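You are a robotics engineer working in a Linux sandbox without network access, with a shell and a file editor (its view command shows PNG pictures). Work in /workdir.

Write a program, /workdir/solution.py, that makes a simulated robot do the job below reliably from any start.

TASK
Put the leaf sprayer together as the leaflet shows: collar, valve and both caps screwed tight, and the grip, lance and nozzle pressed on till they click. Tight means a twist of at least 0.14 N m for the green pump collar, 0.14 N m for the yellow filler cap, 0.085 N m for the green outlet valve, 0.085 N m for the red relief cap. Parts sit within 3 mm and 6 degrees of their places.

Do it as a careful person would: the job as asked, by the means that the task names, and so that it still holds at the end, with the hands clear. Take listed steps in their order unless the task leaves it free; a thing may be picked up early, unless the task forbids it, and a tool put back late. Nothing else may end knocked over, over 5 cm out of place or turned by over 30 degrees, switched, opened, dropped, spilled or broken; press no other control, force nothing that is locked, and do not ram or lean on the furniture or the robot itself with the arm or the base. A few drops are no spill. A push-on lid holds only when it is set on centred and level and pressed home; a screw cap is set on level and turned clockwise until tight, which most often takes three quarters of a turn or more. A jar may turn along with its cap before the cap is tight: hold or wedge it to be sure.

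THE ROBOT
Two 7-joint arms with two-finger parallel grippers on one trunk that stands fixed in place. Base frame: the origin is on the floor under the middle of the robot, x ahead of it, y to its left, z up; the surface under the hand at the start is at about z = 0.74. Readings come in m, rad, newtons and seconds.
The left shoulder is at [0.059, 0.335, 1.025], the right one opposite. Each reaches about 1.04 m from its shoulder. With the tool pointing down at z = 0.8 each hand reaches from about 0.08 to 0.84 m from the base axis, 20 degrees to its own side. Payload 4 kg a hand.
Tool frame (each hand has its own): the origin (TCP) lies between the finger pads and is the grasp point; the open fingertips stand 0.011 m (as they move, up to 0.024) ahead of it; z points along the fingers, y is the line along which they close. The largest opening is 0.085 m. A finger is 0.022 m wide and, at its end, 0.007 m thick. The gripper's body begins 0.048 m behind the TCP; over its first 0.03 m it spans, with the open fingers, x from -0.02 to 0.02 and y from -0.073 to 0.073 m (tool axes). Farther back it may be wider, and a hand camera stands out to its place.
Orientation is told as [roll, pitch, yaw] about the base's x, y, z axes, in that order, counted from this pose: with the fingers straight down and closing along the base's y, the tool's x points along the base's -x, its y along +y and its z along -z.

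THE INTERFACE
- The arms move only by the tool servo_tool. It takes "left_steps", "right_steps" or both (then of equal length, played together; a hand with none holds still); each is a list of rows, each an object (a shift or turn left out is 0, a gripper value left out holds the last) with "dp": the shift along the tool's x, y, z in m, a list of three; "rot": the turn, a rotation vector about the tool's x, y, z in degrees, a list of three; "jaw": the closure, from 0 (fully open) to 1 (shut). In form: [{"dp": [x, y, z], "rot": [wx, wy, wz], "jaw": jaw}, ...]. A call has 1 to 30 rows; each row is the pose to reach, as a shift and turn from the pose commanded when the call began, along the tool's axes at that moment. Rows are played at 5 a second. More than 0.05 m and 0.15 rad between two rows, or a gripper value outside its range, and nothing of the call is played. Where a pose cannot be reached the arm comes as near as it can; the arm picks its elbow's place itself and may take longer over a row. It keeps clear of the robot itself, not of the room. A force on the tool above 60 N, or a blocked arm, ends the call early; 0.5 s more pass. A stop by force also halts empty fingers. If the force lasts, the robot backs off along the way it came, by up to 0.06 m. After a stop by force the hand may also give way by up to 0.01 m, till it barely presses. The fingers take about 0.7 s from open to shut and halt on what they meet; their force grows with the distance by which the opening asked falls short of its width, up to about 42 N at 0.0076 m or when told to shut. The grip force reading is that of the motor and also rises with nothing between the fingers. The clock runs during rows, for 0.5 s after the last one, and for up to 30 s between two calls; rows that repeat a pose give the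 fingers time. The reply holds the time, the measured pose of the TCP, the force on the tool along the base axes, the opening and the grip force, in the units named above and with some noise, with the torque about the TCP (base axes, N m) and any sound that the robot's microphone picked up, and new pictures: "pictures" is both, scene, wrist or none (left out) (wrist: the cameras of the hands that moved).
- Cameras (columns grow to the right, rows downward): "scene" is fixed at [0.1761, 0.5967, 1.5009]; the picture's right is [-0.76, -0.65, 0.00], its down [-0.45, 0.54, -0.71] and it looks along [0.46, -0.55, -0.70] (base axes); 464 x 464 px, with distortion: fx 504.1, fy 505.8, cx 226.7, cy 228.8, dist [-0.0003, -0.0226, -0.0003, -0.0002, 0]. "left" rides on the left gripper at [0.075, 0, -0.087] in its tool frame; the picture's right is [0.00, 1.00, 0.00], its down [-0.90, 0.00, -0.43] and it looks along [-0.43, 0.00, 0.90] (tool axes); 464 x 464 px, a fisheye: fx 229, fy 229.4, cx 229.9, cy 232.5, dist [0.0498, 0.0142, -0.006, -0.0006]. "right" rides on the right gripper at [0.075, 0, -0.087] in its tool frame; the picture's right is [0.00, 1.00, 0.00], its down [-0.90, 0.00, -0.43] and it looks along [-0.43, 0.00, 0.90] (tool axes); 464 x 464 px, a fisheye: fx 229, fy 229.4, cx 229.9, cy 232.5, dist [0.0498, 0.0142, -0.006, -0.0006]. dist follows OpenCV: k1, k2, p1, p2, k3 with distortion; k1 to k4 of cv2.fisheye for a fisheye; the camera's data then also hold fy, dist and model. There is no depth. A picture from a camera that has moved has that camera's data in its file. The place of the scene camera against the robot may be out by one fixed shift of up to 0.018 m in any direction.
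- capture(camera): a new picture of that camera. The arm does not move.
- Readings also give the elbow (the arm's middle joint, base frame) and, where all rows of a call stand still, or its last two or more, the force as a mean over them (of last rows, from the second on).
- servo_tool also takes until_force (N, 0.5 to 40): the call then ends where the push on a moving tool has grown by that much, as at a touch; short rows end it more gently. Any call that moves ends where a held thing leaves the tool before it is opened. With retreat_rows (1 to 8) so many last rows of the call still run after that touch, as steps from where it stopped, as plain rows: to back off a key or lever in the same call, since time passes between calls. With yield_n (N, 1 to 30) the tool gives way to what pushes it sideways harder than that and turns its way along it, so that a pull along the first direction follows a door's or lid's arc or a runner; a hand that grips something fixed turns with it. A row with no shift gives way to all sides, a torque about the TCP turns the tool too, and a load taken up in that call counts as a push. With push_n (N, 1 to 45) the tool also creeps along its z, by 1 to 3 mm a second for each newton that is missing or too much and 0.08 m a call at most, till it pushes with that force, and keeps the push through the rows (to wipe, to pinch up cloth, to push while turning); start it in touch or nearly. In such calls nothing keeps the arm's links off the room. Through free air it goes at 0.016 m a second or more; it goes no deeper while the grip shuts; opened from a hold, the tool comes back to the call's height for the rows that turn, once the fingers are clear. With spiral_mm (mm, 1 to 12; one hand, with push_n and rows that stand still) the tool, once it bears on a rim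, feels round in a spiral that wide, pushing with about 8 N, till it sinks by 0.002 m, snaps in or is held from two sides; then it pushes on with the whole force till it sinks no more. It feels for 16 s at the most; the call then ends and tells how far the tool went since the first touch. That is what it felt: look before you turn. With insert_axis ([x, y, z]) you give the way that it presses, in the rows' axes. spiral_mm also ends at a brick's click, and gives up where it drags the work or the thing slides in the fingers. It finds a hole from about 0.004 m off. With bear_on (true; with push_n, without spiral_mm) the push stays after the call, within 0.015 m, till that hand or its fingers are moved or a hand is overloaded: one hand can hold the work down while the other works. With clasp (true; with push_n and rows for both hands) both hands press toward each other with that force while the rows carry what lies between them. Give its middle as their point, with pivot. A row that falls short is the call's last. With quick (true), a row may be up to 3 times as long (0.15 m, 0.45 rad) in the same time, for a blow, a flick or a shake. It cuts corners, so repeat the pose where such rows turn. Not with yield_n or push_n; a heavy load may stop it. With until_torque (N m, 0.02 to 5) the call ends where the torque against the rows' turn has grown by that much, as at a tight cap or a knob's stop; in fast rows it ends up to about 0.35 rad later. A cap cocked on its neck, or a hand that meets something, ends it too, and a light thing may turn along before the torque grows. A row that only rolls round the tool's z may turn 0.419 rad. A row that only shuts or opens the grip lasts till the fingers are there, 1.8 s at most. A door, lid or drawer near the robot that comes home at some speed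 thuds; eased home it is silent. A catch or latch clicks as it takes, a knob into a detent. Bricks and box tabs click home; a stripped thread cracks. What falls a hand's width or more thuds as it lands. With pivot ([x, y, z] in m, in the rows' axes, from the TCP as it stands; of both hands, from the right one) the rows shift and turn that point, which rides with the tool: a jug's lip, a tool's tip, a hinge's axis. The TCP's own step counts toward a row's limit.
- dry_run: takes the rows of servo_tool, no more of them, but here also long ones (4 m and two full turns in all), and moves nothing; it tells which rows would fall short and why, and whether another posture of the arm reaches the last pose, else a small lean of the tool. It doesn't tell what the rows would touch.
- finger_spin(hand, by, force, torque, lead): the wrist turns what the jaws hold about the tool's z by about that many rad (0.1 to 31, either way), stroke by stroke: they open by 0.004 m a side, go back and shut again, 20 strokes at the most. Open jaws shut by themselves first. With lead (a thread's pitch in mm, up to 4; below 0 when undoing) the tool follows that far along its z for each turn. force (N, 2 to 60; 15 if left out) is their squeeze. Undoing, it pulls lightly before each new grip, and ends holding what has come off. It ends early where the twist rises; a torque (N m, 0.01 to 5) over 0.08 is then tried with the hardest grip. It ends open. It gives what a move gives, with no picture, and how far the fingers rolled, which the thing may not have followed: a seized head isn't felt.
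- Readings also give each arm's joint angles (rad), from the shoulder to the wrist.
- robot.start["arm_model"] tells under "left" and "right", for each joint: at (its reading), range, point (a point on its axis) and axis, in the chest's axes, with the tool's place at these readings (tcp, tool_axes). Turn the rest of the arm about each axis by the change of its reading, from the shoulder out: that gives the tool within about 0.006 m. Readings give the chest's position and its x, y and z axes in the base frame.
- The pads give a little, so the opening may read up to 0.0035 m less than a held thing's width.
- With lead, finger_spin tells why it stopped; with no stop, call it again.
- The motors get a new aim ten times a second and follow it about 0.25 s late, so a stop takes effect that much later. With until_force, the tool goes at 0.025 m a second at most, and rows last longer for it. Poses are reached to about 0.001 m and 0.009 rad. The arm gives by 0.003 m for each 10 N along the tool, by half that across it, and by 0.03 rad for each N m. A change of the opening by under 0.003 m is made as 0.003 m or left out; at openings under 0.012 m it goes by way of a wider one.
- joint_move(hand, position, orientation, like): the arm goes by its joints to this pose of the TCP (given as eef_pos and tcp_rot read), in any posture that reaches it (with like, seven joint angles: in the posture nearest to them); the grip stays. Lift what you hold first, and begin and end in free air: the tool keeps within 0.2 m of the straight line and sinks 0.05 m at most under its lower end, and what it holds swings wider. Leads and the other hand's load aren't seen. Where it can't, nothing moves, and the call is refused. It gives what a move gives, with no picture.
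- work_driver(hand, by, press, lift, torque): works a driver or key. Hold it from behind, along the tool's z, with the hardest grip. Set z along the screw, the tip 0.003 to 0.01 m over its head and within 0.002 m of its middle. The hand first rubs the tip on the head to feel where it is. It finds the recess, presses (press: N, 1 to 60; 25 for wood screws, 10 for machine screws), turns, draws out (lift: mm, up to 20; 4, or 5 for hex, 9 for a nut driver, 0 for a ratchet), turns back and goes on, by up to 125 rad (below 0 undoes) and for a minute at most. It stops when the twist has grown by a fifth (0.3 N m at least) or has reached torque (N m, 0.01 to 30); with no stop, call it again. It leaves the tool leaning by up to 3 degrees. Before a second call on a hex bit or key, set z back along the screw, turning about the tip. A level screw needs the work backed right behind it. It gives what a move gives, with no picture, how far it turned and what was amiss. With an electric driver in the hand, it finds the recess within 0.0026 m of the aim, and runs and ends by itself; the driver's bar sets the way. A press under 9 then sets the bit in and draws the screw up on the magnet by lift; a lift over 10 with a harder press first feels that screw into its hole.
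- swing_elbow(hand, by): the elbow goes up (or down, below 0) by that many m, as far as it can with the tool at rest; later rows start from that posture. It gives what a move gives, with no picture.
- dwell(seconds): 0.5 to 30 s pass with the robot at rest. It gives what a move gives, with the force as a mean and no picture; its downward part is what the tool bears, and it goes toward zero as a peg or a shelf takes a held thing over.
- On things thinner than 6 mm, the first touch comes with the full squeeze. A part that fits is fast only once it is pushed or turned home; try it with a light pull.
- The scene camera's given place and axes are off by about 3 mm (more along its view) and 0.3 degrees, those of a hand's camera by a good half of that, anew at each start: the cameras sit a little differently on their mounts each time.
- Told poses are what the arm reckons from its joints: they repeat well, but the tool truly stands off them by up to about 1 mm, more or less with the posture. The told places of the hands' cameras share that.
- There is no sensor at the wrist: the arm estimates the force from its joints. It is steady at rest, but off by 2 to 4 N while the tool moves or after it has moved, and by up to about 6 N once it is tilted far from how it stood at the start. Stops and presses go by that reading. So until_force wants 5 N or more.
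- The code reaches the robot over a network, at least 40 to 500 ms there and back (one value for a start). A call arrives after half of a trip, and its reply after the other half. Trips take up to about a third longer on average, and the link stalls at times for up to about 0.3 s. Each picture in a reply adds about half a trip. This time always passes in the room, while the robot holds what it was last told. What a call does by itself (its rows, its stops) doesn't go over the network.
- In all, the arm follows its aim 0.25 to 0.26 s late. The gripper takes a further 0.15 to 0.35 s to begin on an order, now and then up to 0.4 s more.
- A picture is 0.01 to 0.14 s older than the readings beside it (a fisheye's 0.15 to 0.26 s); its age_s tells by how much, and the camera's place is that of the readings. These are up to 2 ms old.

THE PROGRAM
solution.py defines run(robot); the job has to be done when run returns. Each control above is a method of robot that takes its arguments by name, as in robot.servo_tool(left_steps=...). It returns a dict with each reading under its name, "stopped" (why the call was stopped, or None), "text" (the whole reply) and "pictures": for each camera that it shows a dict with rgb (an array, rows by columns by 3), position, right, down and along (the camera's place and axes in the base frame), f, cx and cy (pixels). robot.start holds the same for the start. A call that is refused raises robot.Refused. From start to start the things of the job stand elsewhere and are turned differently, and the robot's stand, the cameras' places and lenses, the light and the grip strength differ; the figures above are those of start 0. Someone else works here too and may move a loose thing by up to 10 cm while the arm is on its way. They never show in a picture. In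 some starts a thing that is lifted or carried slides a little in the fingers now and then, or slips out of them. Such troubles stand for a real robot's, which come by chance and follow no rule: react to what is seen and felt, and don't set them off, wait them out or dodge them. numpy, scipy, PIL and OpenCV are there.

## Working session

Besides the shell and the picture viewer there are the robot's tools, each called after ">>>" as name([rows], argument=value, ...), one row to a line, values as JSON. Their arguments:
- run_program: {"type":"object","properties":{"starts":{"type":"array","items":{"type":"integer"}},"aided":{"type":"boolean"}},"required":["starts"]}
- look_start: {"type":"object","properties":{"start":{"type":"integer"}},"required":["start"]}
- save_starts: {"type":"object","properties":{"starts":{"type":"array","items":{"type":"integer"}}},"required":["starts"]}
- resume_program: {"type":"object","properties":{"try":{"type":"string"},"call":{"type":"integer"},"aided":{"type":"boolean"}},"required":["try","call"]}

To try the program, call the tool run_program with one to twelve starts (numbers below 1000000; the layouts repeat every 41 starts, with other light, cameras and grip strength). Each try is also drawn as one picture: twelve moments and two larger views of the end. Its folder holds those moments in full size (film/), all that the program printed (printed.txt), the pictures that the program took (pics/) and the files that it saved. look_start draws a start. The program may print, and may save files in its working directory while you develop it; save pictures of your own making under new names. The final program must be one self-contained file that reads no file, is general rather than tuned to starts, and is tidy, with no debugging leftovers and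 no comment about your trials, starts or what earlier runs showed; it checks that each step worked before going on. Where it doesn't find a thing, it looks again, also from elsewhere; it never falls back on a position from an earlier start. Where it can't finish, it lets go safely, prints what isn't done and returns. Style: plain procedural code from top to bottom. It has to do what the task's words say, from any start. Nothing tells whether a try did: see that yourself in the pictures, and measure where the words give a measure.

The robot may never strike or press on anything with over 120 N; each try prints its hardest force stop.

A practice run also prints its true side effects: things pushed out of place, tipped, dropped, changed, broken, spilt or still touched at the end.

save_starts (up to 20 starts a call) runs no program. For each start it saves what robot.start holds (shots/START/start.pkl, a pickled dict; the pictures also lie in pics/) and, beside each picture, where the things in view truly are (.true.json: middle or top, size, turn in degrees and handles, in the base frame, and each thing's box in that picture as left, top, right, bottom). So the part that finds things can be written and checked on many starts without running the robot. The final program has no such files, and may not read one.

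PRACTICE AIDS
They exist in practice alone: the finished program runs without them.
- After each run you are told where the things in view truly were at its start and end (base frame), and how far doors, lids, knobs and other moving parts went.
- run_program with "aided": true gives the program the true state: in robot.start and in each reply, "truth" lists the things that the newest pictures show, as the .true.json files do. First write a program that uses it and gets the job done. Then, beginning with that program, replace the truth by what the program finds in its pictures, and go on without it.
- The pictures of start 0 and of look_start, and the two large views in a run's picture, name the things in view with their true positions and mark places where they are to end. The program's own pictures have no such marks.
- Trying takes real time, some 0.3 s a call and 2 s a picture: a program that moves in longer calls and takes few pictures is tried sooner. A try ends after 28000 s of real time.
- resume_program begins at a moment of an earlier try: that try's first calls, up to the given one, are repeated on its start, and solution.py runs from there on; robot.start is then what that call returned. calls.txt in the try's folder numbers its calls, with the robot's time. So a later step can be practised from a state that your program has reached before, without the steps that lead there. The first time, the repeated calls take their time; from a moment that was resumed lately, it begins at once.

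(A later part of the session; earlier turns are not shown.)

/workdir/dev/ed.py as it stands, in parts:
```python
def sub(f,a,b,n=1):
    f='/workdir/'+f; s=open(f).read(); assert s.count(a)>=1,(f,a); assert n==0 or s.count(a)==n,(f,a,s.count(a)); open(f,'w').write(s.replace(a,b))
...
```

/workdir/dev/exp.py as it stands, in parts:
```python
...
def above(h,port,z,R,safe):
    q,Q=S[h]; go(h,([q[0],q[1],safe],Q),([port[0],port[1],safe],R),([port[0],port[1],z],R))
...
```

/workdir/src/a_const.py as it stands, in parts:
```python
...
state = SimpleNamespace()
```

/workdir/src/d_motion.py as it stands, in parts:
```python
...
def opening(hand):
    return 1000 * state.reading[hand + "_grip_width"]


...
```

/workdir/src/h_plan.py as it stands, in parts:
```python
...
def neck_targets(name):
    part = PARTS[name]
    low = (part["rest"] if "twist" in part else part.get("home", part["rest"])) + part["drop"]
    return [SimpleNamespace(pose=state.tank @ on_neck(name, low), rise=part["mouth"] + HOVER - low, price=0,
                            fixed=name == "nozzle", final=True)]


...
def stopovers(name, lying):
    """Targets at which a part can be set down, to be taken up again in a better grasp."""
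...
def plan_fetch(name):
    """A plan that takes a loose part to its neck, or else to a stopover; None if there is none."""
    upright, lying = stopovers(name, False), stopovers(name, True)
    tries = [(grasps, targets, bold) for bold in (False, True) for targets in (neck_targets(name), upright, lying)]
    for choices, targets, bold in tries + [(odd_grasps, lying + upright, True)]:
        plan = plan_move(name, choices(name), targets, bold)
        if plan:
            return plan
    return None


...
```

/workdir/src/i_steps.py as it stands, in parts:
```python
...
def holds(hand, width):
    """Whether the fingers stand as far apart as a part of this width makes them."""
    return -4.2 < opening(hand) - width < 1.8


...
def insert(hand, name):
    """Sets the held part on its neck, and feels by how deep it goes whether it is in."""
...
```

```bash
cd /workdir && cat src/e_vision.py src/f_find.py
```

```text
# ---------------------------------------------------------------- seeing

def developed(hand, shot):
    """A picture from a hand camera, with what is needed to measure in it."""
    axes = np.array([shot["right"], shot["down"], shot["along"]], float)
    return SimpleNamespace(hand=hand, rgb=np.float32(shot["rgb"]), told=pose(np.multiply(shot["position"], 1000), axes.T),
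                           focal=np.array([shot["f"], shot["fy"]]), centre=np.array([shot["cx"], shot["cy"]]),
                           lens=np.r_[shot["dist"][::-1], 1], hands=np.vstack([hand_solids(h) for h in HANDS]))


def camera(picture):
    return picture.told @ state.mount[picture.hand]


def project(picture, points):
    p = carry(inverse(camera(picture)), points)
    off_axis = np.arctan2(np.hypot(p[..., 0], p[..., 1]), p[..., 2])[..., None]
    return picture.centre + picture.focal * unit(p[..., :2]) * off_axis * np.polyval(picture.lens, off_axis ** 2)


def sight(picture, pixels):
    """The directions in which the camera sees these pixels."""
    p, table = (pixels - picture.centre) / picture.focal, np.linspace(0, 1.5, 300)
    off_axis = np.interp(np.linalg.norm(p, axis=-1, keepdims=True), table * np.polyval(picture.lens, table ** 2), table)
    return np.concatenate([unit(p) * np.sin(off_axis), np.cos(off_axis)], -1) @ camera(picture)[:3, :3].T


def in_frame(picture, pixels):
    inside = ((pixels > 3) & (pixels < np.array(picture.rgb.shape[1::-1]) - 4)).all(-1)
    return inside & (np.linalg.norm((pixels - picture.centre) / picture.focal, axis=-1) < 1.14)


def shades(picture, pixels):
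    """The colours at a table of pixels, as shares of white."""
    rgb = cv2.remap(picture.rgb, np.float32(pixels), None, cv2.INTER_LINEAR, borderMode=cv2.BORDER_REPLICATE)
    return rgb / state.white[picture.hand]


def likeness(colour, rgb):
    """From 0 to 1: how well a table of shades matches the colour."""
    h, s, v = cv2.split(cv2.cvtColor(np.float32(rgb), cv2.COLOR_RGB2HSV))
    return np.clip(0.5 + np.minimum.reduce(COLOURS[colour](np.where(h > 290, h - 360, h), s, v)), 0, 1)


def circle(frame, z, r, kind):
    """Points on a rim, their tangents and their kind."""
    a = np.linspace(0, 2 * np.pi, int(14 + 1.3 * r), endpoint=False)
    radial = np.c_[np.cos(a), np.sin(a), 0 * a]
    return carry(frame, r * radial + z * Z), np.cross(Z, radial) @ frame[:3, :3].T, np.full(len(a), kind, "U8")


@functools.lru_cache(None)
def drawing(name):
    """What the camera can make out of a thing: its rims, its turned pieces and its solids."""
    if name == "tank":
        r, rims, pieces = 9, [circle(pose((*neck, 0)), *bore, "hole") for neck, bore in BORES.items()], []
        for a, across, along in ((0, 60, 100), (90, 100, 60), (180, 60, 100), (270, 100, 60)):
            frame = turn(Z, a) @ pose((across - r, 0, TANK_HEIGHT - r)) @ turn(X, 90)
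            pieces.append((frame, (r - along, along - r, r), "white"))
        solids = [box(-60, 60, r - 100, 100 - r, 0, TANK_HEIGHT - r), box(r - 60, 60 - r, -100, 100, 0, TANK_HEIGHT - r),
                  box(r - 60, 60 - r, r - 100, 100 - r, 0, TANK_HEIGHT)]
        solids += [placed(frame, cylinder(r, *section[:2]))[0] for frame, section, _ in pieces]
        solids += [cylinder(NECKS[neck][-1][2], TANK_HEIGHT, bore[0], *neck) for neck, bore in BORES.items()]
        return rims, pieces, np.array(solids)
    pieces = turned_pieces(name)
    rims = [circle(frame, z, r, colour) for frame, s, colour in pieces for z, r in ((s[0], s[2]), (s[1], s[-1]))[len(s) - 3:]]
    rims += [circle(np.eye(4), z, r, "coral" if name == "seal" else "hole") for z, r in PARTS[name]["holes"]]
    return rims, pieces, part_solids(name)


def outline(name, eye):
    """The edges of a thing as seen from the eye, in its own frame: points, outward directions and kinds.

    The kind is the thing's colour (or "plain") on its silhouette, "hole" on the rim of a dark hole, else "inner".
    """
    if name == "ball":
        centre = height(name) / 2 * Z
        facing = pose(centre, Rotation.align_vectors([eye - centre], [Z])[0].as_matrix())
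        points, _, kinds = circle(facing, 0, height(name) / 2, "blue")
        return points, unit(points - centre), kinds
    rims, pieces, solids = drawing(name)
    curves = list(rims)
    for frame, s, colour in pieces:
        e, z = carry(inverse(frame), eye), np.linspace(s[0], s[1], int((s[1] - s[0]) / 3.5) + 3)[1:-1, None]
        slope = (s[-1] - s[2]) / (s[1] - s[0])
        cosine = (s[2] + slope * (e[2] - s[0])) / (np.hypot(e[0], e[1]) + 1e-9)
        for side in (1, -1) if abs(cosine) < 1 else ():
            a = np.arctan2(e[1], e[0]) + side * np.arccos(cosine)
            radial = np.array([np.cos(a), np.sin(a), 0])
            curves.append((carry(frame, (s[2] + slope * (z - s[0])) * radial + z * Z),
                           np.tile(frame[:3, :3] @ (Z + slope * radial), (len(z), 1)), np.full(len(z), colour, "U8")))
    points, tangents, kinds = map(np.concatenate, zip(*curves))
    view = unit(points - eye)
    outward = unit(np.cross(tangents, view))
    plus, minus = (hidden(solids, eye, eye + 3 * (points + side * outward - eye)) for side in (0.8, -0.8))
    hole = kinds == "hole"
    flip = np.where(hole, (outward * np.cross(tangents, Z)).sum(1) < 0, plus & ~minus)
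    outward[flip] *= -1
    kinds[(plus == minus) & ~hole] = "inner"
    keep = ~hidden(solids, eye, points - 0.5 * view, -0.25) & ((name != "tank") | (kinds != "inner"))
    return points[keep], outward[keep], kinds[keep]


def in_view(things, T, picture, blockers):
    """The edge points of the things (names and poses in the frame T) that the picture should show.

    Gives the points in that frame, their pixels, their outward directions in the picture, their kinds,
    and the share of all edge points that they make up.
    """
    eye, found, count = camera(picture)[:3, 3], [], 0
    for name, P in things.items():
        points, outward, kinds = outline(name, carry(inverse(T @ P), eye))
        points, outward, count = carry(P, points), outward @ P[:3, :3].T, count + len(points)
        for neighbour, Q in things.items():
            if neighbour != name and neighbour not in ("seal", "ball"):
                keep = ~hidden(placed(Q, drawing(neighbour)[2]), carry(inverse(T), eye), points, -0.3)
                points, outward, kinds = points[keep], outward[keep], kinds[keep]
        found.append((points, outward, kinds))
    points, outward, kinds = map(np.concatenate, zip(*found))
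    world = carry(T, points)
    pixels = project(picture, world)
    normals = unit(project(picture, carry(T, points + outward)) - pixels)
    keep = in_frame(picture, pixels) & ~hidden(picture.hands, eye, world, 1.2) & ~hidden(blockers, eye, world)
    return points[keep], pixels[keep], normals[keep], kinds[keep], keep.sum() / max(count, 1)


def across_edges(picture, pixels, normals, kinds, offsets):
    """Along lines across the edges: the shades, and their likeness to each edge's own colour."""
    rgb = shades(picture, pixels[:, None] + normals[:, None] * offsets[:, None])
    own = np.zeros(rgb.shape[:2])
    for colour in set(kinds) & set(COLOURS):
        own[kinds == colour] = likeness(colour, rgb[kinds == colour])
    return rgb, own


def matches(things, T, picture, blockers, reach, in_colour=True):
    """Pairs the edge points with edges in the picture within about reach pixels, and weighs each pair."""
    points, pixels, normals, kinds, _ = in_view(things, T, picture, blockers)
    kinds[np.isin(kinds, [] if in_colour else list(COLOURS))] = "plain"
    if not len(points):
        return points, pixels, normals, kinds, np.zeros(0)
    offsets = np.arange(-1.5 * reach - 2, 1.5 * reach + 2.1, 0.5)
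    rgb, own = across_edges(picture, pixels, normals, kinds, offsets)
    slope = 2 * ndimage.gaussian_filter1d(rgb, 1.1 + reach / 12, axis=1, order=1)
    light = slope.mean(2)
    strength = np.sqrt(light ** 2 + 2 * ((slope - light[..., None]) ** 2).sum(2))
    coloured = np.isin(kinds, list(COLOURS))
    inside, outside = (own[:, np.clip(np.arange(len(offsets)) + by, 0, len(offsets) - 1)] for by in (-3, 4))
    gate = np.where(coloured[:, None], 0.12 + 0.88 * inside * (1 - 0.8 * outside), 0.5 if reach < 5 else 0.25)
    gate[kinds == "hole"] = light[kinds == "hole"] > 0
    peak = (strength >= np.roll(strength, 1, 1)) & (strength > np.roll(strength, -1, 1))
    merit = peak * gate * np.tanh(strength / 0.09)
    best, row = (merit * np.exp(-(offsets / reach) ** 2))[:, 1:-1].argmax(1) + 1, np.arange(len(points))
    before, at, after = (strength[row, best + k] for k in (-1, 0, 1))
    found = offsets[best] + np.clip(0.25 * (before - after) / np.minimum(before - 2 * at + after, -1e-9), -0.25, 0.25)
    return points, pixels + normals * found[:, None], normals, kinds, merit[row, best]


def astray(picture, T, pair):
    """By how many pixels each edge point stands outside the edge that it was paired with."""
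    points, pixels, normals = pair[:3]
    return ((project(picture, carry(T, points)) - pixels) * normals).sum(1)


def fit(things, T, pictures, blockers, slack, pivot=None, reaches=(9, 6, 3, 2, 1.5), calibrate=False):
    """Moves the frame T till the edges of the things lie on those in the pictures.

    slack: how far it may be off, in mm along and in degrees about the axes of the pose pivot.
    With calibrate, the place of the camera on its hand is put right too.
    """
    pivot = T if pivot is None else pivot
    slack = np.r_[slack, 0.4, [1.5, 1.5, 1.5, 0.15, 0.15, 0.15] if calibrate else []]
    x, lever = np.zeros(len(slack)), inverse(pivot) @ T

    def moved(x):
        if calibrate:
            state.mount[pictures[0].hand] = nudged(np.eye(4), x[7:])
        return pivot @ nudged(np.eye(4), x[:6]) @ lever

    def misfit(x):
        T = moved(x)
        return np.concatenate([astray(picture, T, pair) + x[6] * (pair[3] != "hole") * (pair[3] != "inner")
                               for picture, pair in zip(pictures, pairs)])

    for reach in reaches:
        pairs = [matches(things, moved(x), picture, blockers, reach) for picture in pictures]
        weights, r, step = np.concatenate([pair[-1] for pair in pairs]), misfit(x), 0 * x
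        J = np.array([(misfit(x + 0.02 * d) - r) / 0.02 for d in np.eye(len(x))]).T
        for spread in np.array([1, 0.7, 0.5, 0.35, 0.35, 0.35]) * reach:
            w = weights / (1 + ((r + J @ step) / spread) ** 2) * 1.5 / (1 + reach)
            prior = 1 / (slack ** 2 + (x + step) ** 2 / 6)
            step = np.linalg.solve(J.T * w @ J + np.diag(prior), -J.T * w @ r - prior * x)
        x = x + step
    return moved(x)


def overlap(name, T, picture, blockers):
    """A rough measure, from 0 to 1, of how well a patch of the part's colour fills its silhouette."""
    _, pixels, normals, kinds, share = in_view({name: np.eye(4)}, T, picture, blockers)
    coloured = np.isin(kinds, list(COLOURS))
    if coloured.sum() < 6:
        return 0
    own = across_edges(picture, pixels, normals, kinds, np.array([-3.5, -1.5, 1.5, 3.5]))[1][coloured]
    return (own @ [0.5, 0.5, -0.5, -0.5]).mean() * share ** 0.3


def support(things, T, pictures, blockers, in_colour=True):
    """From 0 to 1: how closely the edges of the things lie on edges (of the right colour) in the pictures."""
    votes = weights = 0
    for picture in pictures:
        pair = matches(things, T, picture, blockers, 2, in_colour)
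        kinds, nearness = pair[3], 200 / np.linalg.norm(camera(picture)[:3, 3] - T[:3, 3])
        vote = np.minimum(pair[4] * np.where(np.isin(kinds, ("plain", "inner")), 2, 1.2), 1)
        vote = vote / (1 + (astray(picture, T, pair) / 1.3) ** 4)
        weight = np.where(kinds == "inner", 0.3, 1) * nearness
        votes, weights = votes + weight @ np.where(kinds == "inner", 0.4 + 0.6 * vote, vote), weights + weight.sum()
    return votes / (weights + 3)


def share_shown(things, T, picture, blockers):
    return in_view(things, T, picture, blockers)[-1]


# ---------------------------------------------------------------- finding things in pictures

def assembly():
    return {"tank": np.eye(4), **state.mounted}


def balance_white(pictures):
    """Takes the brighter part of the tank's top for white."""
    top = carry(state.tank, [(x, y, TANK_HEIGHT) for x in (-46, -38, 38, 46) for y in (-88, -75, -30, 30, 75, 88)])
    seen = []
    for picture in pictures:
        pixels = project(picture, top)
        keep = in_frame(picture, pixels) & ~hidden(picture.hands, camera(picture)[:3, 3], top, 3)
        seen.append(shades(picture, pixels[None])[0, keep])
    seen = np.vstack(seen)
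    if len(seen) > 8:
        state.white[pictures[0].hand] *= np.median(seen[seen.min(1) >= np.percentile(seen.min(1), 60)], axis=0)


def search_tank(pictures):
    """Looks for the tank's white oblong in a view from above that is made of the pictures. Gives its pose or None."""
    grid = np.stack(np.meshgrid(np.arange(330, 950, 6), np.arange(-480, 480, 6), BOARD_TOP + TANK_HEIGHT), -1)[:, :, 0]
    votes, views = np.zeros((2, *grid.shape[:2]), np.float32)
    for picture in pictures:
        pixels = project(picture, grid)
        covered = hidden(picture.hands, camera(picture)[:3, 3], grid.reshape(-1, 3), 2).reshape(votes.shape)
        valid = in_frame(picture, pixels) & ~covered
        votes += valid * (2 * likeness("white", shades(picture, pixels)) - 1)
        views += valid
    guesses, patch = [], np.stack(np.meshgrid(*[np.arange(-150, 151, 6)] * 2, 0), -1)[:, :, 0]
    for yaw in range(0, 180, 6):
        beyond = (abs(patch @ turn(Z, yaw)[:3, :3]) - [60, 100, 99]).max(-1)
        match = cv2.filter2D(votes / np.maximum(views, 1), -1, np.float32((beyond < 0) * 1.6 - (beyond < 24) * 0.6))
        at = np.unravel_index(match.argmax(), match.shape)
        guesses.append((match[at], pose(grid[at] - TANK_HEIGHT * Z) @ turn(Z, yaw)))
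    found = [fit(assembly(), T @ turn(Z, flip), pictures, NOTHING, [15, 15, 0.5, 0.1, 0.1, 8], reaches=(14, 10, 6, 4, 2))
             for _, T in sorted(guesses, key=lambda g: -g[0])[:2] for flip in (0, 180)]
    scores = [support(assembly(), T, pictures, NOTHING) for T in found]
    return found[np.argmax(scores)] if max(scores) > 0.45 else None


@functools.lru_cache(None)
def resting_ways(name, leaning=False):
    """The ways in which a part can rest on a flat top, or also lean on something: its tilt, and the height of its middle."""
    z, r = np.array([(s[k], s[2 - 3 * k]) for s in PARTS[name]["sections"] for k in (0, 1)]).T
    tilts = np.radians(np.arange(181))[:, None]
    above = (r * np.sin(tilts) - (z - np.average(z, weights=r ** 2)) * np.cos(tilts)).max(1)
    low = [0] if name in ("ball", "seal") else list(np.flatnonzero(above == ndimage.minimum_filter1d(above, 9)))
    low += [25, 45, 65, 90, 115, 135, 155] if leaning and name != "ball" else []
    return [(int(t), (r * np.sin(tilts[t]) - (z - height(name) / 2) * np.cos(tilts[t])).max()) for t in low]


def at_rest(name, way, place, yaw, spin=0):
    """The pose of a part that rests in this way with its middle above the place."""
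    return pose(place + way[1] * Z) @ turn(Z, yaw) @ turn(Y, way[0]) @ turn(Z, spin) @ pose(-height(name) / 2 * Z)


def resting_poses(name, place, leaning):
    for way in resting_ways(name, leaning):
        lying, sided = 0 < way[0] < 180, name == "nozzle"
        for yaw in range(0, 360, 30) if lying or sided else [0]:
            for spin in (79, -79) if lying and sided else [0]:
                yield at_rest(name, way, place, yaw, spin)


def patches(name, picture, blockers):
    """The patches in the picture that could be the part: how far they are, the floor under them, and their directions."""
    coloured = [(s, colour) for s, colour in zip(PARTS[name]["sections"], PARTS[name]["colours"]) if colour]
    sizes = sum(2 * (s[1] - s[0]) * s[2] for s, _ in coloured), np.pi * max(s[2] for s, _ in coloured) ** 2
    mask = np.uint8(likeness(coloured[0][1], picture.rgb / state.white[picture.hand]) > 0.5)
    eye, blockers = camera(picture)[:3, 3], np.vstack([picture.hands, blockers])
    if coloured[0][1] == "white":
        white_things = np.vstack([leaflet(), placed(state.tank, tank_solids()[:2])])
        mask[mask > 0] = ~hidden(white_things, eye, eye + 900 * sight(picture, np.argwhere(mask)[:, ::-1]), 2)
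    _, _, stats, centres = cv2.connectedComponentsWithStats(cv2.morphologyEx(mask, cv2.MORPH_CLOSE, np.ones((3, 3))))
    for area, centre in zip(stats[1:, 4] / picture.focal.prod(), centres[1:]):
        way = sight(picture, centre) if area > 3e-4 and in_frame(picture, centre) else Z
        for level in (TABLE_TOP, BOARD_TOP, BOARD_TOP + TANK_HEIGHT) if way[2] < -0.3 else ():
            far = (level + 14 - eye[2]) / way[2]
            spot = eye + far * way
            if (250 < spot[0] < 1000 and abs(spot[1]) < 750 and 0.2 * min(sizes) < area * far ** 2 < 2 * sum(sizes)
                    and level in floors_near(spot) and not hidden(blockers, eye, (spot - 25 * way)[None])[0]):
                yield far, spot - 14 * Z, way


def guesses(name, picture, place, way, leaning):
    """Resting poses that put the coloured portion of the part on the line of sight."""
    pieces = [(carry(frame, (s[0] + s[1]) / 2 * Z), (s[1] - s[0]) * s[2])
              for frame, s, colour in turned_pieces(name) if colour != "plain"]
    centre = sum(p * area for p, area in pieces) / sum(area for _, area in pieces)
    eye = camera(picture)[:3, 3]
    for T in resting_poses(name, place, leaning):
        for c in carry(T, [centre, (height(name) - 4) * Z][:1 + (T[2, 2] > 0.99 and height(name) > 50)]):
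            yield shifted(T, eye + way * (c[2] - eye[2]) / way[2] - c)


def flipped(name, T):
    return T @ pose(height(name) * Z) @ turn(X, 180)


def end_for_end(name, T, pictures):
    """Whether a cap lies the other way round than T has it: its open end is dark in the middle, its top is not."""
    bore, radius, vote = PARTS[name]["holes"][0][1], PARTS[name]["sections"][0][2], 0
    for picture in pictures:
        eye = camera(picture)[:3, 3]
        for z, side in ((0, -1), (height(name), 1)):
            rings = [circle(T, z, r, "")[0] for r in (0.6 * bore, (bore + radius) / 2)]
            toward = eye - carry(T, z * Z)
            facing = side * T[:3, 2] @ unit(toward)
            covered = hidden(np.vstack([picture.hands, screens(name)]), eye, rings[1]).mean()
            if facing > 0.25 and covered < 0.2 and in_frame(picture, project(picture, rings[1])).all():
                inner, outer = (np.median(shades(picture, project(picture, ring)[None]).max(2)) for ring in rings)
                vote += side * np.clip(0.77 - inner / (outer + 1e-3), -0.25, 0.25) * facing / (toward @ toward)
    return vote > 0


def fit_resting(name, T, pictures, reaches=(9, 6, 3, 2, 1.5)):
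    """Fits a part that rests on a flat top, beginning with the resting pose that is nearest to T."""
    centre, yaw, swivel = middle(name, T), heading(T[:3, 2]), 0.1 if name == "ball" else 10
    way = min(resting_ways(name), key=lambda w: abs(w[0] - angle(T[:3, 2], Z)))
    place = np.r_[centre[:2], min(floors_near(centre, 5), key=lambda z: abs(z + way[1] - centre[2]))]
    T = at_rest(name, way, place, yaw, heading(at_rest(name, way, place, yaw)[:3, :3].T @ T[:3, 0]))
    slack = [5, 5, 0.1, swivel if 0 < way[0] < 180 else 0.1, 0.1, swivel]
    return fit({name: np.eye(4)}, T, pictures, screens(name), slack, pose(middle(name, T)) @ turn(Z, yaw), reaches)


def plausibility(name, T, pictures):
    """Up to 1. It is less for a part that would be sunk in something, mostly hidden, or tall and standing on its head."""
    solids, blockers = np.vstack([floors(), leaflet(), placed(state.tank, tank_solids()[:1]), stands(name)]), screens(name)
    sunk, on_its_head = clearance(solids, carry(T, part_skin(name))) < -4.5, height(name) > 80 and T[2, 2] < -0.9
    shown = max(share_shown({name: np.eye(4)}, T, picture, blockers) for picture in pictures)
    return (1 - 0.4 * sunk) * (1 - 0.2 * on_its_head) * min(0.5 + shown, 1)


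def measure(name, T, pictures):
    """Fits a loose part freely and as resting on a flat top, a lying one also end for end. Gives the best score and pose."""
    things, blockers, swivel = {name: np.eye(4)}, screens(name), 0.1 if name == "ball" else 10
    slack = [8, 8, 2, swivel, swivel, 2 * swivel]
    free = fit(things, T, pictures, blockers, slack, pose(middle(name, T)))
    if name == "nozzle":
        turned = [fit(things, free @ turn(Z, by), pictures, blockers, slack, pose(middle(name, T))) for by in range(40, 360, 40)]
        free = max([free] + turned, key=lambda U: support(things, U, pictures, blockers))
    length = 10 + height(name) / 2 * np.hypot(*free[:2, 2]) + PARTS[name]["sections"][0][2]
    propped = len(set(floors_near(middle(name, free), length))) > 1 or (
        clearance(blockers, carry(free, part_skin(name))) < 3 and free[2, 2] < 0.97)
    fits = [(0.94 if propped else 0.8, free), (1, fit_resting(name, free, pictures, (5, 3, 2, 1.5))),
            (1, fit_resting(name, T, pictures))]
    if name not in ("ball", "seal") and abs(free[2, 2]) < 0.5:
        fits.append((0.92, fit_resting(name, flipped(name, free), pictures)))
    scores = np.array([[support(things, U, pictures, blockers, in_colour) for in_colour in (True, False)] for _, U in fits])
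    scores *= [[weight * plausibility(name, U, pictures)] for weight, U in fits]
    best = scores.sum(1).argmax()
    T = fits[best][1]
    if name == "seal" and T[2, 2] < 0 or name == "red cap" and end_for_end(name, T, pictures):
        T = flipped(name, T)
    return scores[best][0], T


def best_views(name, T, pictures, count=4):
    blockers = screens(name)
    return sorted(pictures, key=lambda p: -share_shown({name: np.eye(4)}, T, p, blockers)
                  / np.linalg.norm(camera(p)[:3, 3] - T[:3, 3]))[:count]


def candidates(name, pictures, leaning):
    """Scores and poses for all that might be the part in the pictures. With leaning, odd poses are tried too."""
    blockers, groups = screens(name), []
    spots = [(*patch, picture) for picture in pictures for patch in patches(name, picture, blockers)]
    for _, place, way, picture in sorted(spots, key=lambda s: s[0]):
        group = next((g for g in groups if np.linalg.norm(g[0][1] - place) < 22), None)
        if group is None:
            groups.append([(picture, place, way)])
        else:
            group.append((picture, place, way))
    likely = [[state.board @ pose((*STANDS[name][:2], 0))]] if name in STANDS else []
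    for group in groups:
        likely.append([])
        for picture, place, way in group[:2]:
            rough = [(overlap(name, T, picture, blockers), T) for T in guesses(name, picture, place, way, leaning)]
            likely[-1] += [T for score, T in sorted(rough, key=lambda r: r[0])[-4 - 6 * leaning:] + rough[:1] if score > 0.15]
    ranked = []
    for poses in filter(None, likely):
        views = best_views(name, poses[0], pictures, 3)
        rough = [(np.mean([overlap(name, T, p, blockers) for p in views]), T) for T in poses]
        ranked.append(sorted(rough, key=lambda r: -r[0]))
    for group in sorted(ranked, key=lambda g: -g[0][0])[:5]:
        tried = []
        for score, T in group:
            alike = any(gap(T, U)[1] < 20 and gap(T, U)[0] < 6 for U in tried)
            if score > 0.1 and not alike and (len(tried) < 3 + 3 * leaning or T[2, 2] > 0.99):
                tried.append(T)
                yield measure(name, T, best_views(name, T, pictures))


def doubt(name, T):
    """Each time that a part could not be taken at a place counts against its being there."""
    return 0.12 * sum(np.linalg.norm(place - middle(name, T)) < 15 for place in state.misses[name])


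def clashes(name, T):
    """Whether another loose part lies where this one would."""
    taken = np.vstack([NOTHING] + [placed(P, part_solids(n)) for n, P in state.loose.items()])
    return clearance(taken, carry(T, part_skin(name))) < -3 or clearance(taken, middle(name, T)[None]) < 2


def search_parts(names, pictures):
    """Looks for the loose parts in the pictures and notes where they lie. The least doubtful part chooses first."""
    found = {}
    for name in names:
        options = [(score - doubt(name, T), T) for score, T in candidates(name, pictures, len(names) == 1 < len(pictures))]
        found[name] = sorted(options, key=lambda c: -c[0])
    while True:
        for name, options in found.items():
            options[:] = [(score, T) for score, T in options if score > 0.42 and name not in state.loose and not clashes(name, T)]
        leads = {name: options[0][0] - max([0.3] + [score for score, T in options if gap(T, options[0][1])[0] > 120])
                 for name, options in found.items() if options}
        if not leads:
            return
        name = max(leads, key=leads.get)
        state.loose[name] = found[name][0][1]
```

```bash
cd /workdir && cat dev/ed.py && python - <<'E'
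import sys; sys.path.insert(0,'dev')
from ed import *
sub('src/h_plan.py','''    """A plan that takes a loose part to its neck, or else to a stopover; None if there is none."""
    upright, lying = stopovers(name, False), stopovers(name, True)
    tries = [(grasps, targets, bold) for bold in (False, True) for targets in (neck_targets(name), upright, lying)]
''','''    """A plan that takes a loose part to its neck, or else to a stopover; None if there is none.

    A lying nozzle is stood up first, since the direction of its spout is best measured from above.
    """
    upright, lying = stopovers(name, False), stopovers(name, True)
    ends = [upright] * bool(name == "nozzle" and state.loose[name][2, 2] < 0.8) + [neck_targets(name), upright, lying]
    tries = [(grasps, targets, bold) for bold in (False, True) for targets in ends]
''')
sub('src/i_steps.py','return -4.2 < opening(hand) - width < 1.8','return -3 < opening(hand) - width < 1.8')
E
cat dev/sim.py | head -80; cat dev/final.py; cat dev/drop.py
```

```text
def sub(f,a,b,n=1):
    f='/workdir/'+f; s=open(f).read(); assert s.count(a)>=1,(f,a); assert n==0 or s.count(a)==n,(f,a,s.count(a)); open(f,'w').write(s.replace(a,b))
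def between(f,a,b,new):
    f='/workdir/'+f; s=open(f).read(); i=s.index(a); j=s.index(b,i) if b else len(s); open(f,'w').write(s[:i]+new+s[j:])
"""Kinematic dry run of the whole job without vision: checks planning and routing on the true layouts."""
import sys,time,glob,os; sys.path.insert(0,'/workdir/dev')
for f in sorted(glob.glob('/workdir/src/[a-z]_*.py')): exec(compile(open(f).read(),f,'exec'))
import warnings; warnings.simplefilter('ignore')
import cam,truth as TR,pickle
np.set_printoptions(suppress=True,precision=2,linewidth=170)
TRUE={'seal':'pump seal','barrel':'pump barrel','ball':'valve ball','plunger':'pump plunger','collar':'green pump collar','grip':'black pump grip','poppet':'relief poppet','strainer':'filler strainer','red cap':'red relief cap','yellow cap':'yellow filler cap','dip tube':'dip tube','valve':'green outlet valve','lance':'brass lance','filter':'nozzle filter','nozzle':'orange nozzle'}
class Fake:
    class Refused(Exception): pass
    def __init__(s,n):
        s.start=cam.start(n); s.r=dict(s.start); state.reading=s.r; s.T={h:measured(h) for h in HANDS}; s.name=None; s.turned=0; s.notes=[]; s.jm=0
        for h in HANDS: s.r[h+'_ft_torque']=[0,0,0]
    def put(s,h,T,q=None):
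        s.T[h]=T; s.r=dict(s.r); s.r[h+'_eef_pos']=T[:3,3]/1000; s.r[h+'_tcp_rot']=Rotation.from_matrix((T@DOWNWARD)[:3,:3]).as_euler('xyz'); q=s.r[h+'_joint angles']=posture(h,T,np.array(s.r[h+'_joint angles'] if q is None else q))
        far=np.linalg.norm(mirrored(h,T)[:3,3]-WRIST_TO_TCP*mirrored(h,T)[:3,2]-SHOULDER)
        if far>730 or (abs(q)>JOINT_LIMITS+[0,0,0,.05,.6,.12,.17]).any(): s.notes.append('%s LIMIT %s %.0f'%(s.name,q,far))
        if state.tank is not None and s.name:
            c=clearance(obstacles(s.name),carry(T,hand_shape(round(opening(h)))[1]),2)
            if c<-2.5 and not s.pushing: s.notes.append('%s HIT %.1f'%(s.name,c))
    def servo_tool(s,**k):
        s.pushing=sys._getframe(3).f_code.co_name in('press','stroke','wind','lower'); s.r=dict(s.r,stopped=None,heard='click' if sys._getframe(3).f_code.co_name=='press' else None,text='')
        for h in HANDS:
            t0=s.r[h+'_ft_torque'][2]; T0=s.T[h]; rows=k.get(h+'_steps',[]); assert len(rows)<=30; zc=PARTS[s.name]['rest'] if 'until_force' in k and sys._getframe(3).f_code.co_name=='lower' and h in state.held else None
            for r in rows:
                T=T0@pose(np.array(r.get('dp',[0,0,0]))*1000,Rotation.from_rotvec(r.get('rot',[0,0,0]),degrees=True).as_matrix()); g=gap(T,s.T[h])
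                assert g[0]<50 and (g[1]<8.59 or g[1]<24 and angle(T[:3,2],s.T[h][:3,2])<.01 and g[0]<.01),g
                if opening(h)<PARTS[s.name or 'ball']['width']+1 and s.pushing and h not in state.held:
                    s.turned+=wrapped(heading(s.T[h][:3,1])-heading(T[:3,1])); s.r[h+'_ft_torque']=[0,0,max(0,s.turned-720)*.013]
                else: s.r[h+'_ft_torque']=[0,0,0]
                if 'jaw' in r: s.r[h+'_grip_width']=((s.w if sys._getframe(3).f_code.co_name=='take' else PARTS[s.name]['width']) if r['jaw']==1 else FULL_OPENING*(1-r['jaw']))/1000
                s.put(h,T); s.r['time']+=.2
                if zc is not None and (inverse(state.tank)@T@state.held[h][1])[2,3]<zc+1: s.r['stopped']='force'; break
                if 'until_torque' in k and s.r[h+'_ft_torque'][2]>k['until_torque']+t0: s.r['stopped']='torque'; s.r['text']="row's line"; break
        s.r['time']+=.7; return s.r
    def joint_move(s,hand,position,orientation,like): s.put(hand,pose(np.array(position)*1000,Rotation.from_euler('xyz',orientation).as_matrix())@DOWNWARD,like); s.jm+=1; s.r['time']+=8; return s.r
    def swing_elbow(s,**k): return s.r
    def dwell(s,**k): return s.r
def photograph(hand): return SimpleNamespace(hand=hand,told=measured(hand)@pose(CAMERA))
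def track_tank(*p): return True
def tank_follows(h,a,d): return min(d,max(0,F.turned-720))
def look_closely(n,p):
    T=state.loose[n]
    if n in F.moved:
        c=middle(n,T); way=min(resting_ways(n),key=lambda w:abs(w[0]-angle(T[:3,2],Z))); state.loose[n]=at_rest(n,way,np.r_[c[:2],floor_under(c)],heading(T[:3,2]),79*(way[0]>0)); F.moved.remove(n)
    return True
def look_in_hand(h,p,m): return True
def look_at_rod(p): state.mounted['plunger']=on_neck('plunger',57.9)@turn(Z,rng.uniform(0,360))@turn(Y,6); return True
def look_at_seat(n,p): return True
def search_round(n,p): return False
def pushing(hand,T,n): return T
_sd=set_down
def set_down(h,t): F.moved.append(state.held[h][0]); F.notes.append('stage '+state.held[h][0]); _sd(h,t)
_mount=mount
def mount(n): F.name=n; F.turned=0; _mount(n)
_take=take
def take(n,pl):
    if slant(pl.grasp)>30 and n not in('valve','nozzle'): F.notes.append('%s lean %d'%(n,slant(pl.grasp)))
    F.w=pl.width; _take(n,pl)
_ps=plan_stroke
def plan_stroke(n):
    r=_ps(n); F.notes.append('%s:%s'%(n[0],r and (round(slant(r.grasp)),r.span))); return r
def survey():
    t=TR.truth(N); state.tank=state.board=pose(np.array([*t['sprayer tank']['centre'][:2],0])*1000+[0,25.5,BOARD_TOP]); park('left'); park('right'); state.at_work='left'
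    for n,tn in TRUE.items():
        if tn not in t: F.notes.append('unseen '+n); c=carry(state.tank,(136,-110,0)); tilt=0
        else: c=np.array(t[tn]['centre'])*1000; tilt=0 if n=='ball' else t[tn]['tilt']
        way=min(resting_ways(n),key=lambda w:abs(w[0]-tilt)); 
        for k in range(30):
            T=at_rest(n,way,np.r_[c[:2],floor_under(c)],rng.uniform(0,360),rng.choice([79,-79]))
            if not way[0] or clearance(obstacles(n)[1:],carry(T,part_skin(n)),2)>-1: break
        state.loose[n]=T
for a in sys.argv[1:]:
    N=int(a)%100; rng=np.random.default_rng(int(a)); t=time.time(); F=Fake(N); F.moved=[]; print('== start',a,flush=True); run(F)
    notes=[x for i,x in enumerate(F.notes) if i==0 or x[:12]!=F.notes[i-1][:12]]
    print('  tank',state.tank[:2,3],'cpu %.0f sim %.0f jm %d'%(time.time()-t,F.r['time'],F.jm),notes,flush=True)
import sys,glob,re,numpy as np
HOME={'seal':115,'barrel':35,'ball':39,'plunger':58,'collar':105,'grip':155,'poppet':93,'strainer':70,'red cap':100.4,'yellow cap':101,'dip tube':15,'valve':100,'lance':147,'filter':225,'nozzle':225}
for f in sorted(glob.glob(f'/workdir/runs/{sys.argv[1]}/log.txt')):
    out=[]; t=open(f).read()
    for n,v,tl,y in re.findall(r'FINAL ([a-z ]+) TRUE seat \[([^]]*)\] tilt (\d+) relyaw (-?\d+)',t):
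        v=np.array(v.split(),float); v[2]-=HOME[n]
        if n=='nozzle': v[0]+=7; out.append('nozyaw %s'%y)
        if np.hypot(*v[:2])>(3.3 if n=='valve' else 1.6) or abs(v[2])>1.1 or int(tl)>2: out.append('%s %s tilt %s'%(n,v.round(1).tolist(),tl))
    turned={}; step=None
    for l in t.split('\n'):
        if '=== MOUNT' in l: step=l.split('MOUNT ')[1][0]
        m=re.search(r'tank_follows \S+ turned (\d+)',l)
        if m: turned[step]=int(m[1])
    k=re.search(r'FINAL tank \(\S+ (\S+),',t)
    print(f.split('/')[-2],len(re.findall('FINAL.*TRUE',t)),*out,list(turned.values()),'tank',k and float(k[1])+90,re.findall('END.*',t))

# ---- development: lets go of some parts in mid air to exercise the recovery
_order=order
def order(control,**a):
    if not hasattr(D,'drops'):
        D.rng=np.random.default_rng(int(1e4*abs(state.reading['left_eef_pos'][0]+3*state.reading['right_eef_pos'][1]))+7); D.drops=[str(n) for n in D.rng.choice(list(PARTS),4,replace=False)]; L('DROPS',D.drops)
    for h in HANDS:
        rows=a.get(h+'_steps'); name=state.held.get(h,(None,))[0]
        if rows and name in D.drops and len(rows)>7 and len(a)==1:
            D.drops.remove(name); k=int(D.rng.integers(0,min(len(rows)-4,13))); rows=[dict(r) for r in rows[:k+4]]
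            for r in rows[k:]: r['jaw']=jaw(state.width+10)
            _order(control,**{h+'_steps':rows}); r=_order(control,**{h+'_steps':[{'jaw':1}]}); L('DEV DROP',name); print('dropped',name)
            r['stopped']='DEV DROP'; return r
    return _order(control,**a)
```

```bash
cd /workdir && nproc && (for n in 4 30 31 35 37 38 39 40; do (python dev/sim.py $n > /tmp/sim_$n.txt 2>&1 &) ; done; sleep 150; cat /tmp/sim_{4,30,31,35,37,38,39,40}.txt)
```

```text
2
== start 4
The sprayer is put together.
  tank [610.  -49.5] cpu 145 sim 631 jm 0 ['c:(0, 320)', 'r:(0, 100)', 'y:(0, 320)', 'v:(0, 310)']
== start 30
== start 31
== start 35
== start 37
== start 38
== start 39
== start 40
The sprayer is put together.
  tank [660.    0.5] cpu 122 sim 652 jm 0 ['None LIMIT [ 0.08  0.22  0.    1.42 -0.    1.5   3.06] 562', 'c:(0, 310)', 'r:(0, 100)', 'y:(0, 310)', 'v:(16, 120)']
```

```bash
cd /workdir && sleep 45; cat /tmp/sim_{30,31,35,37,38,39}.txt
```

```text
== start 30
The sprayer is put together.
  tank [610.   50.5] cpu 173 sim 634 jm 0 ['None LIMIT [ 0.06  0.22  0.    1.45 -0.    1.47  3.08] 554', 'c:(0, 320)', 'r:(0, 100)', 'y:(0, 320)', 'v:(0, 310)']
== start 31
The sprayer is put together.
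  tank [610.  -99.5] cpu 167 sim 641 jm 0 ['seal HIT -3.1', 'c:(0, 310)', 'r:(0, 100)', 'y:(0, 320)', 'v:(0, 320)']
== start 35
The sprayer is put together.
  tank [660.  -99.5] cpu 165 sim 662 jm 0 ['seal HIT -2.8', 'c:(0, 310)', 'strainer lean 80', 'r:(0, 100)', 'y:(0, 310)', 'v:(4, 160)']
== start 37
The sprayer is put together.
  tank [660.  -99.5] cpu 175 sim 668 jm 0 ['c:(0, 310)', 'r:(0, 100)', 'y:(0, 310)', 'v:(4, 160)']
== start 38
The sprayer is put together.
  tank [660.    0.5] cpu 171 sim 651 jm 0 ['None LIMIT [0.08 0.22 0.   1.54 0.   1.38 3.06] 534', 'c:(0, 310)', 'r:(0, 100)', 'y:(0, 310)', 'v:(16, 120)']
== start 39
The sprayer is put together.
  tank [660.  -99.5] cpu 169 sim 667 jm 0 ['c:(0, 310)', 'strainer lean 45', 'r:(0, 100)', 'y:(0, 310)', 'v:(4, 160)']
```

```bash
cd /workdir && cat src/[a-z]_*.py dev/log.py > solution.py && rm -rf /tmp/src_022 && cp -r src /tmp/src_022 && python -m pyflakes solution.py | head
```

```text
python3.13: No module named pyflakes
```

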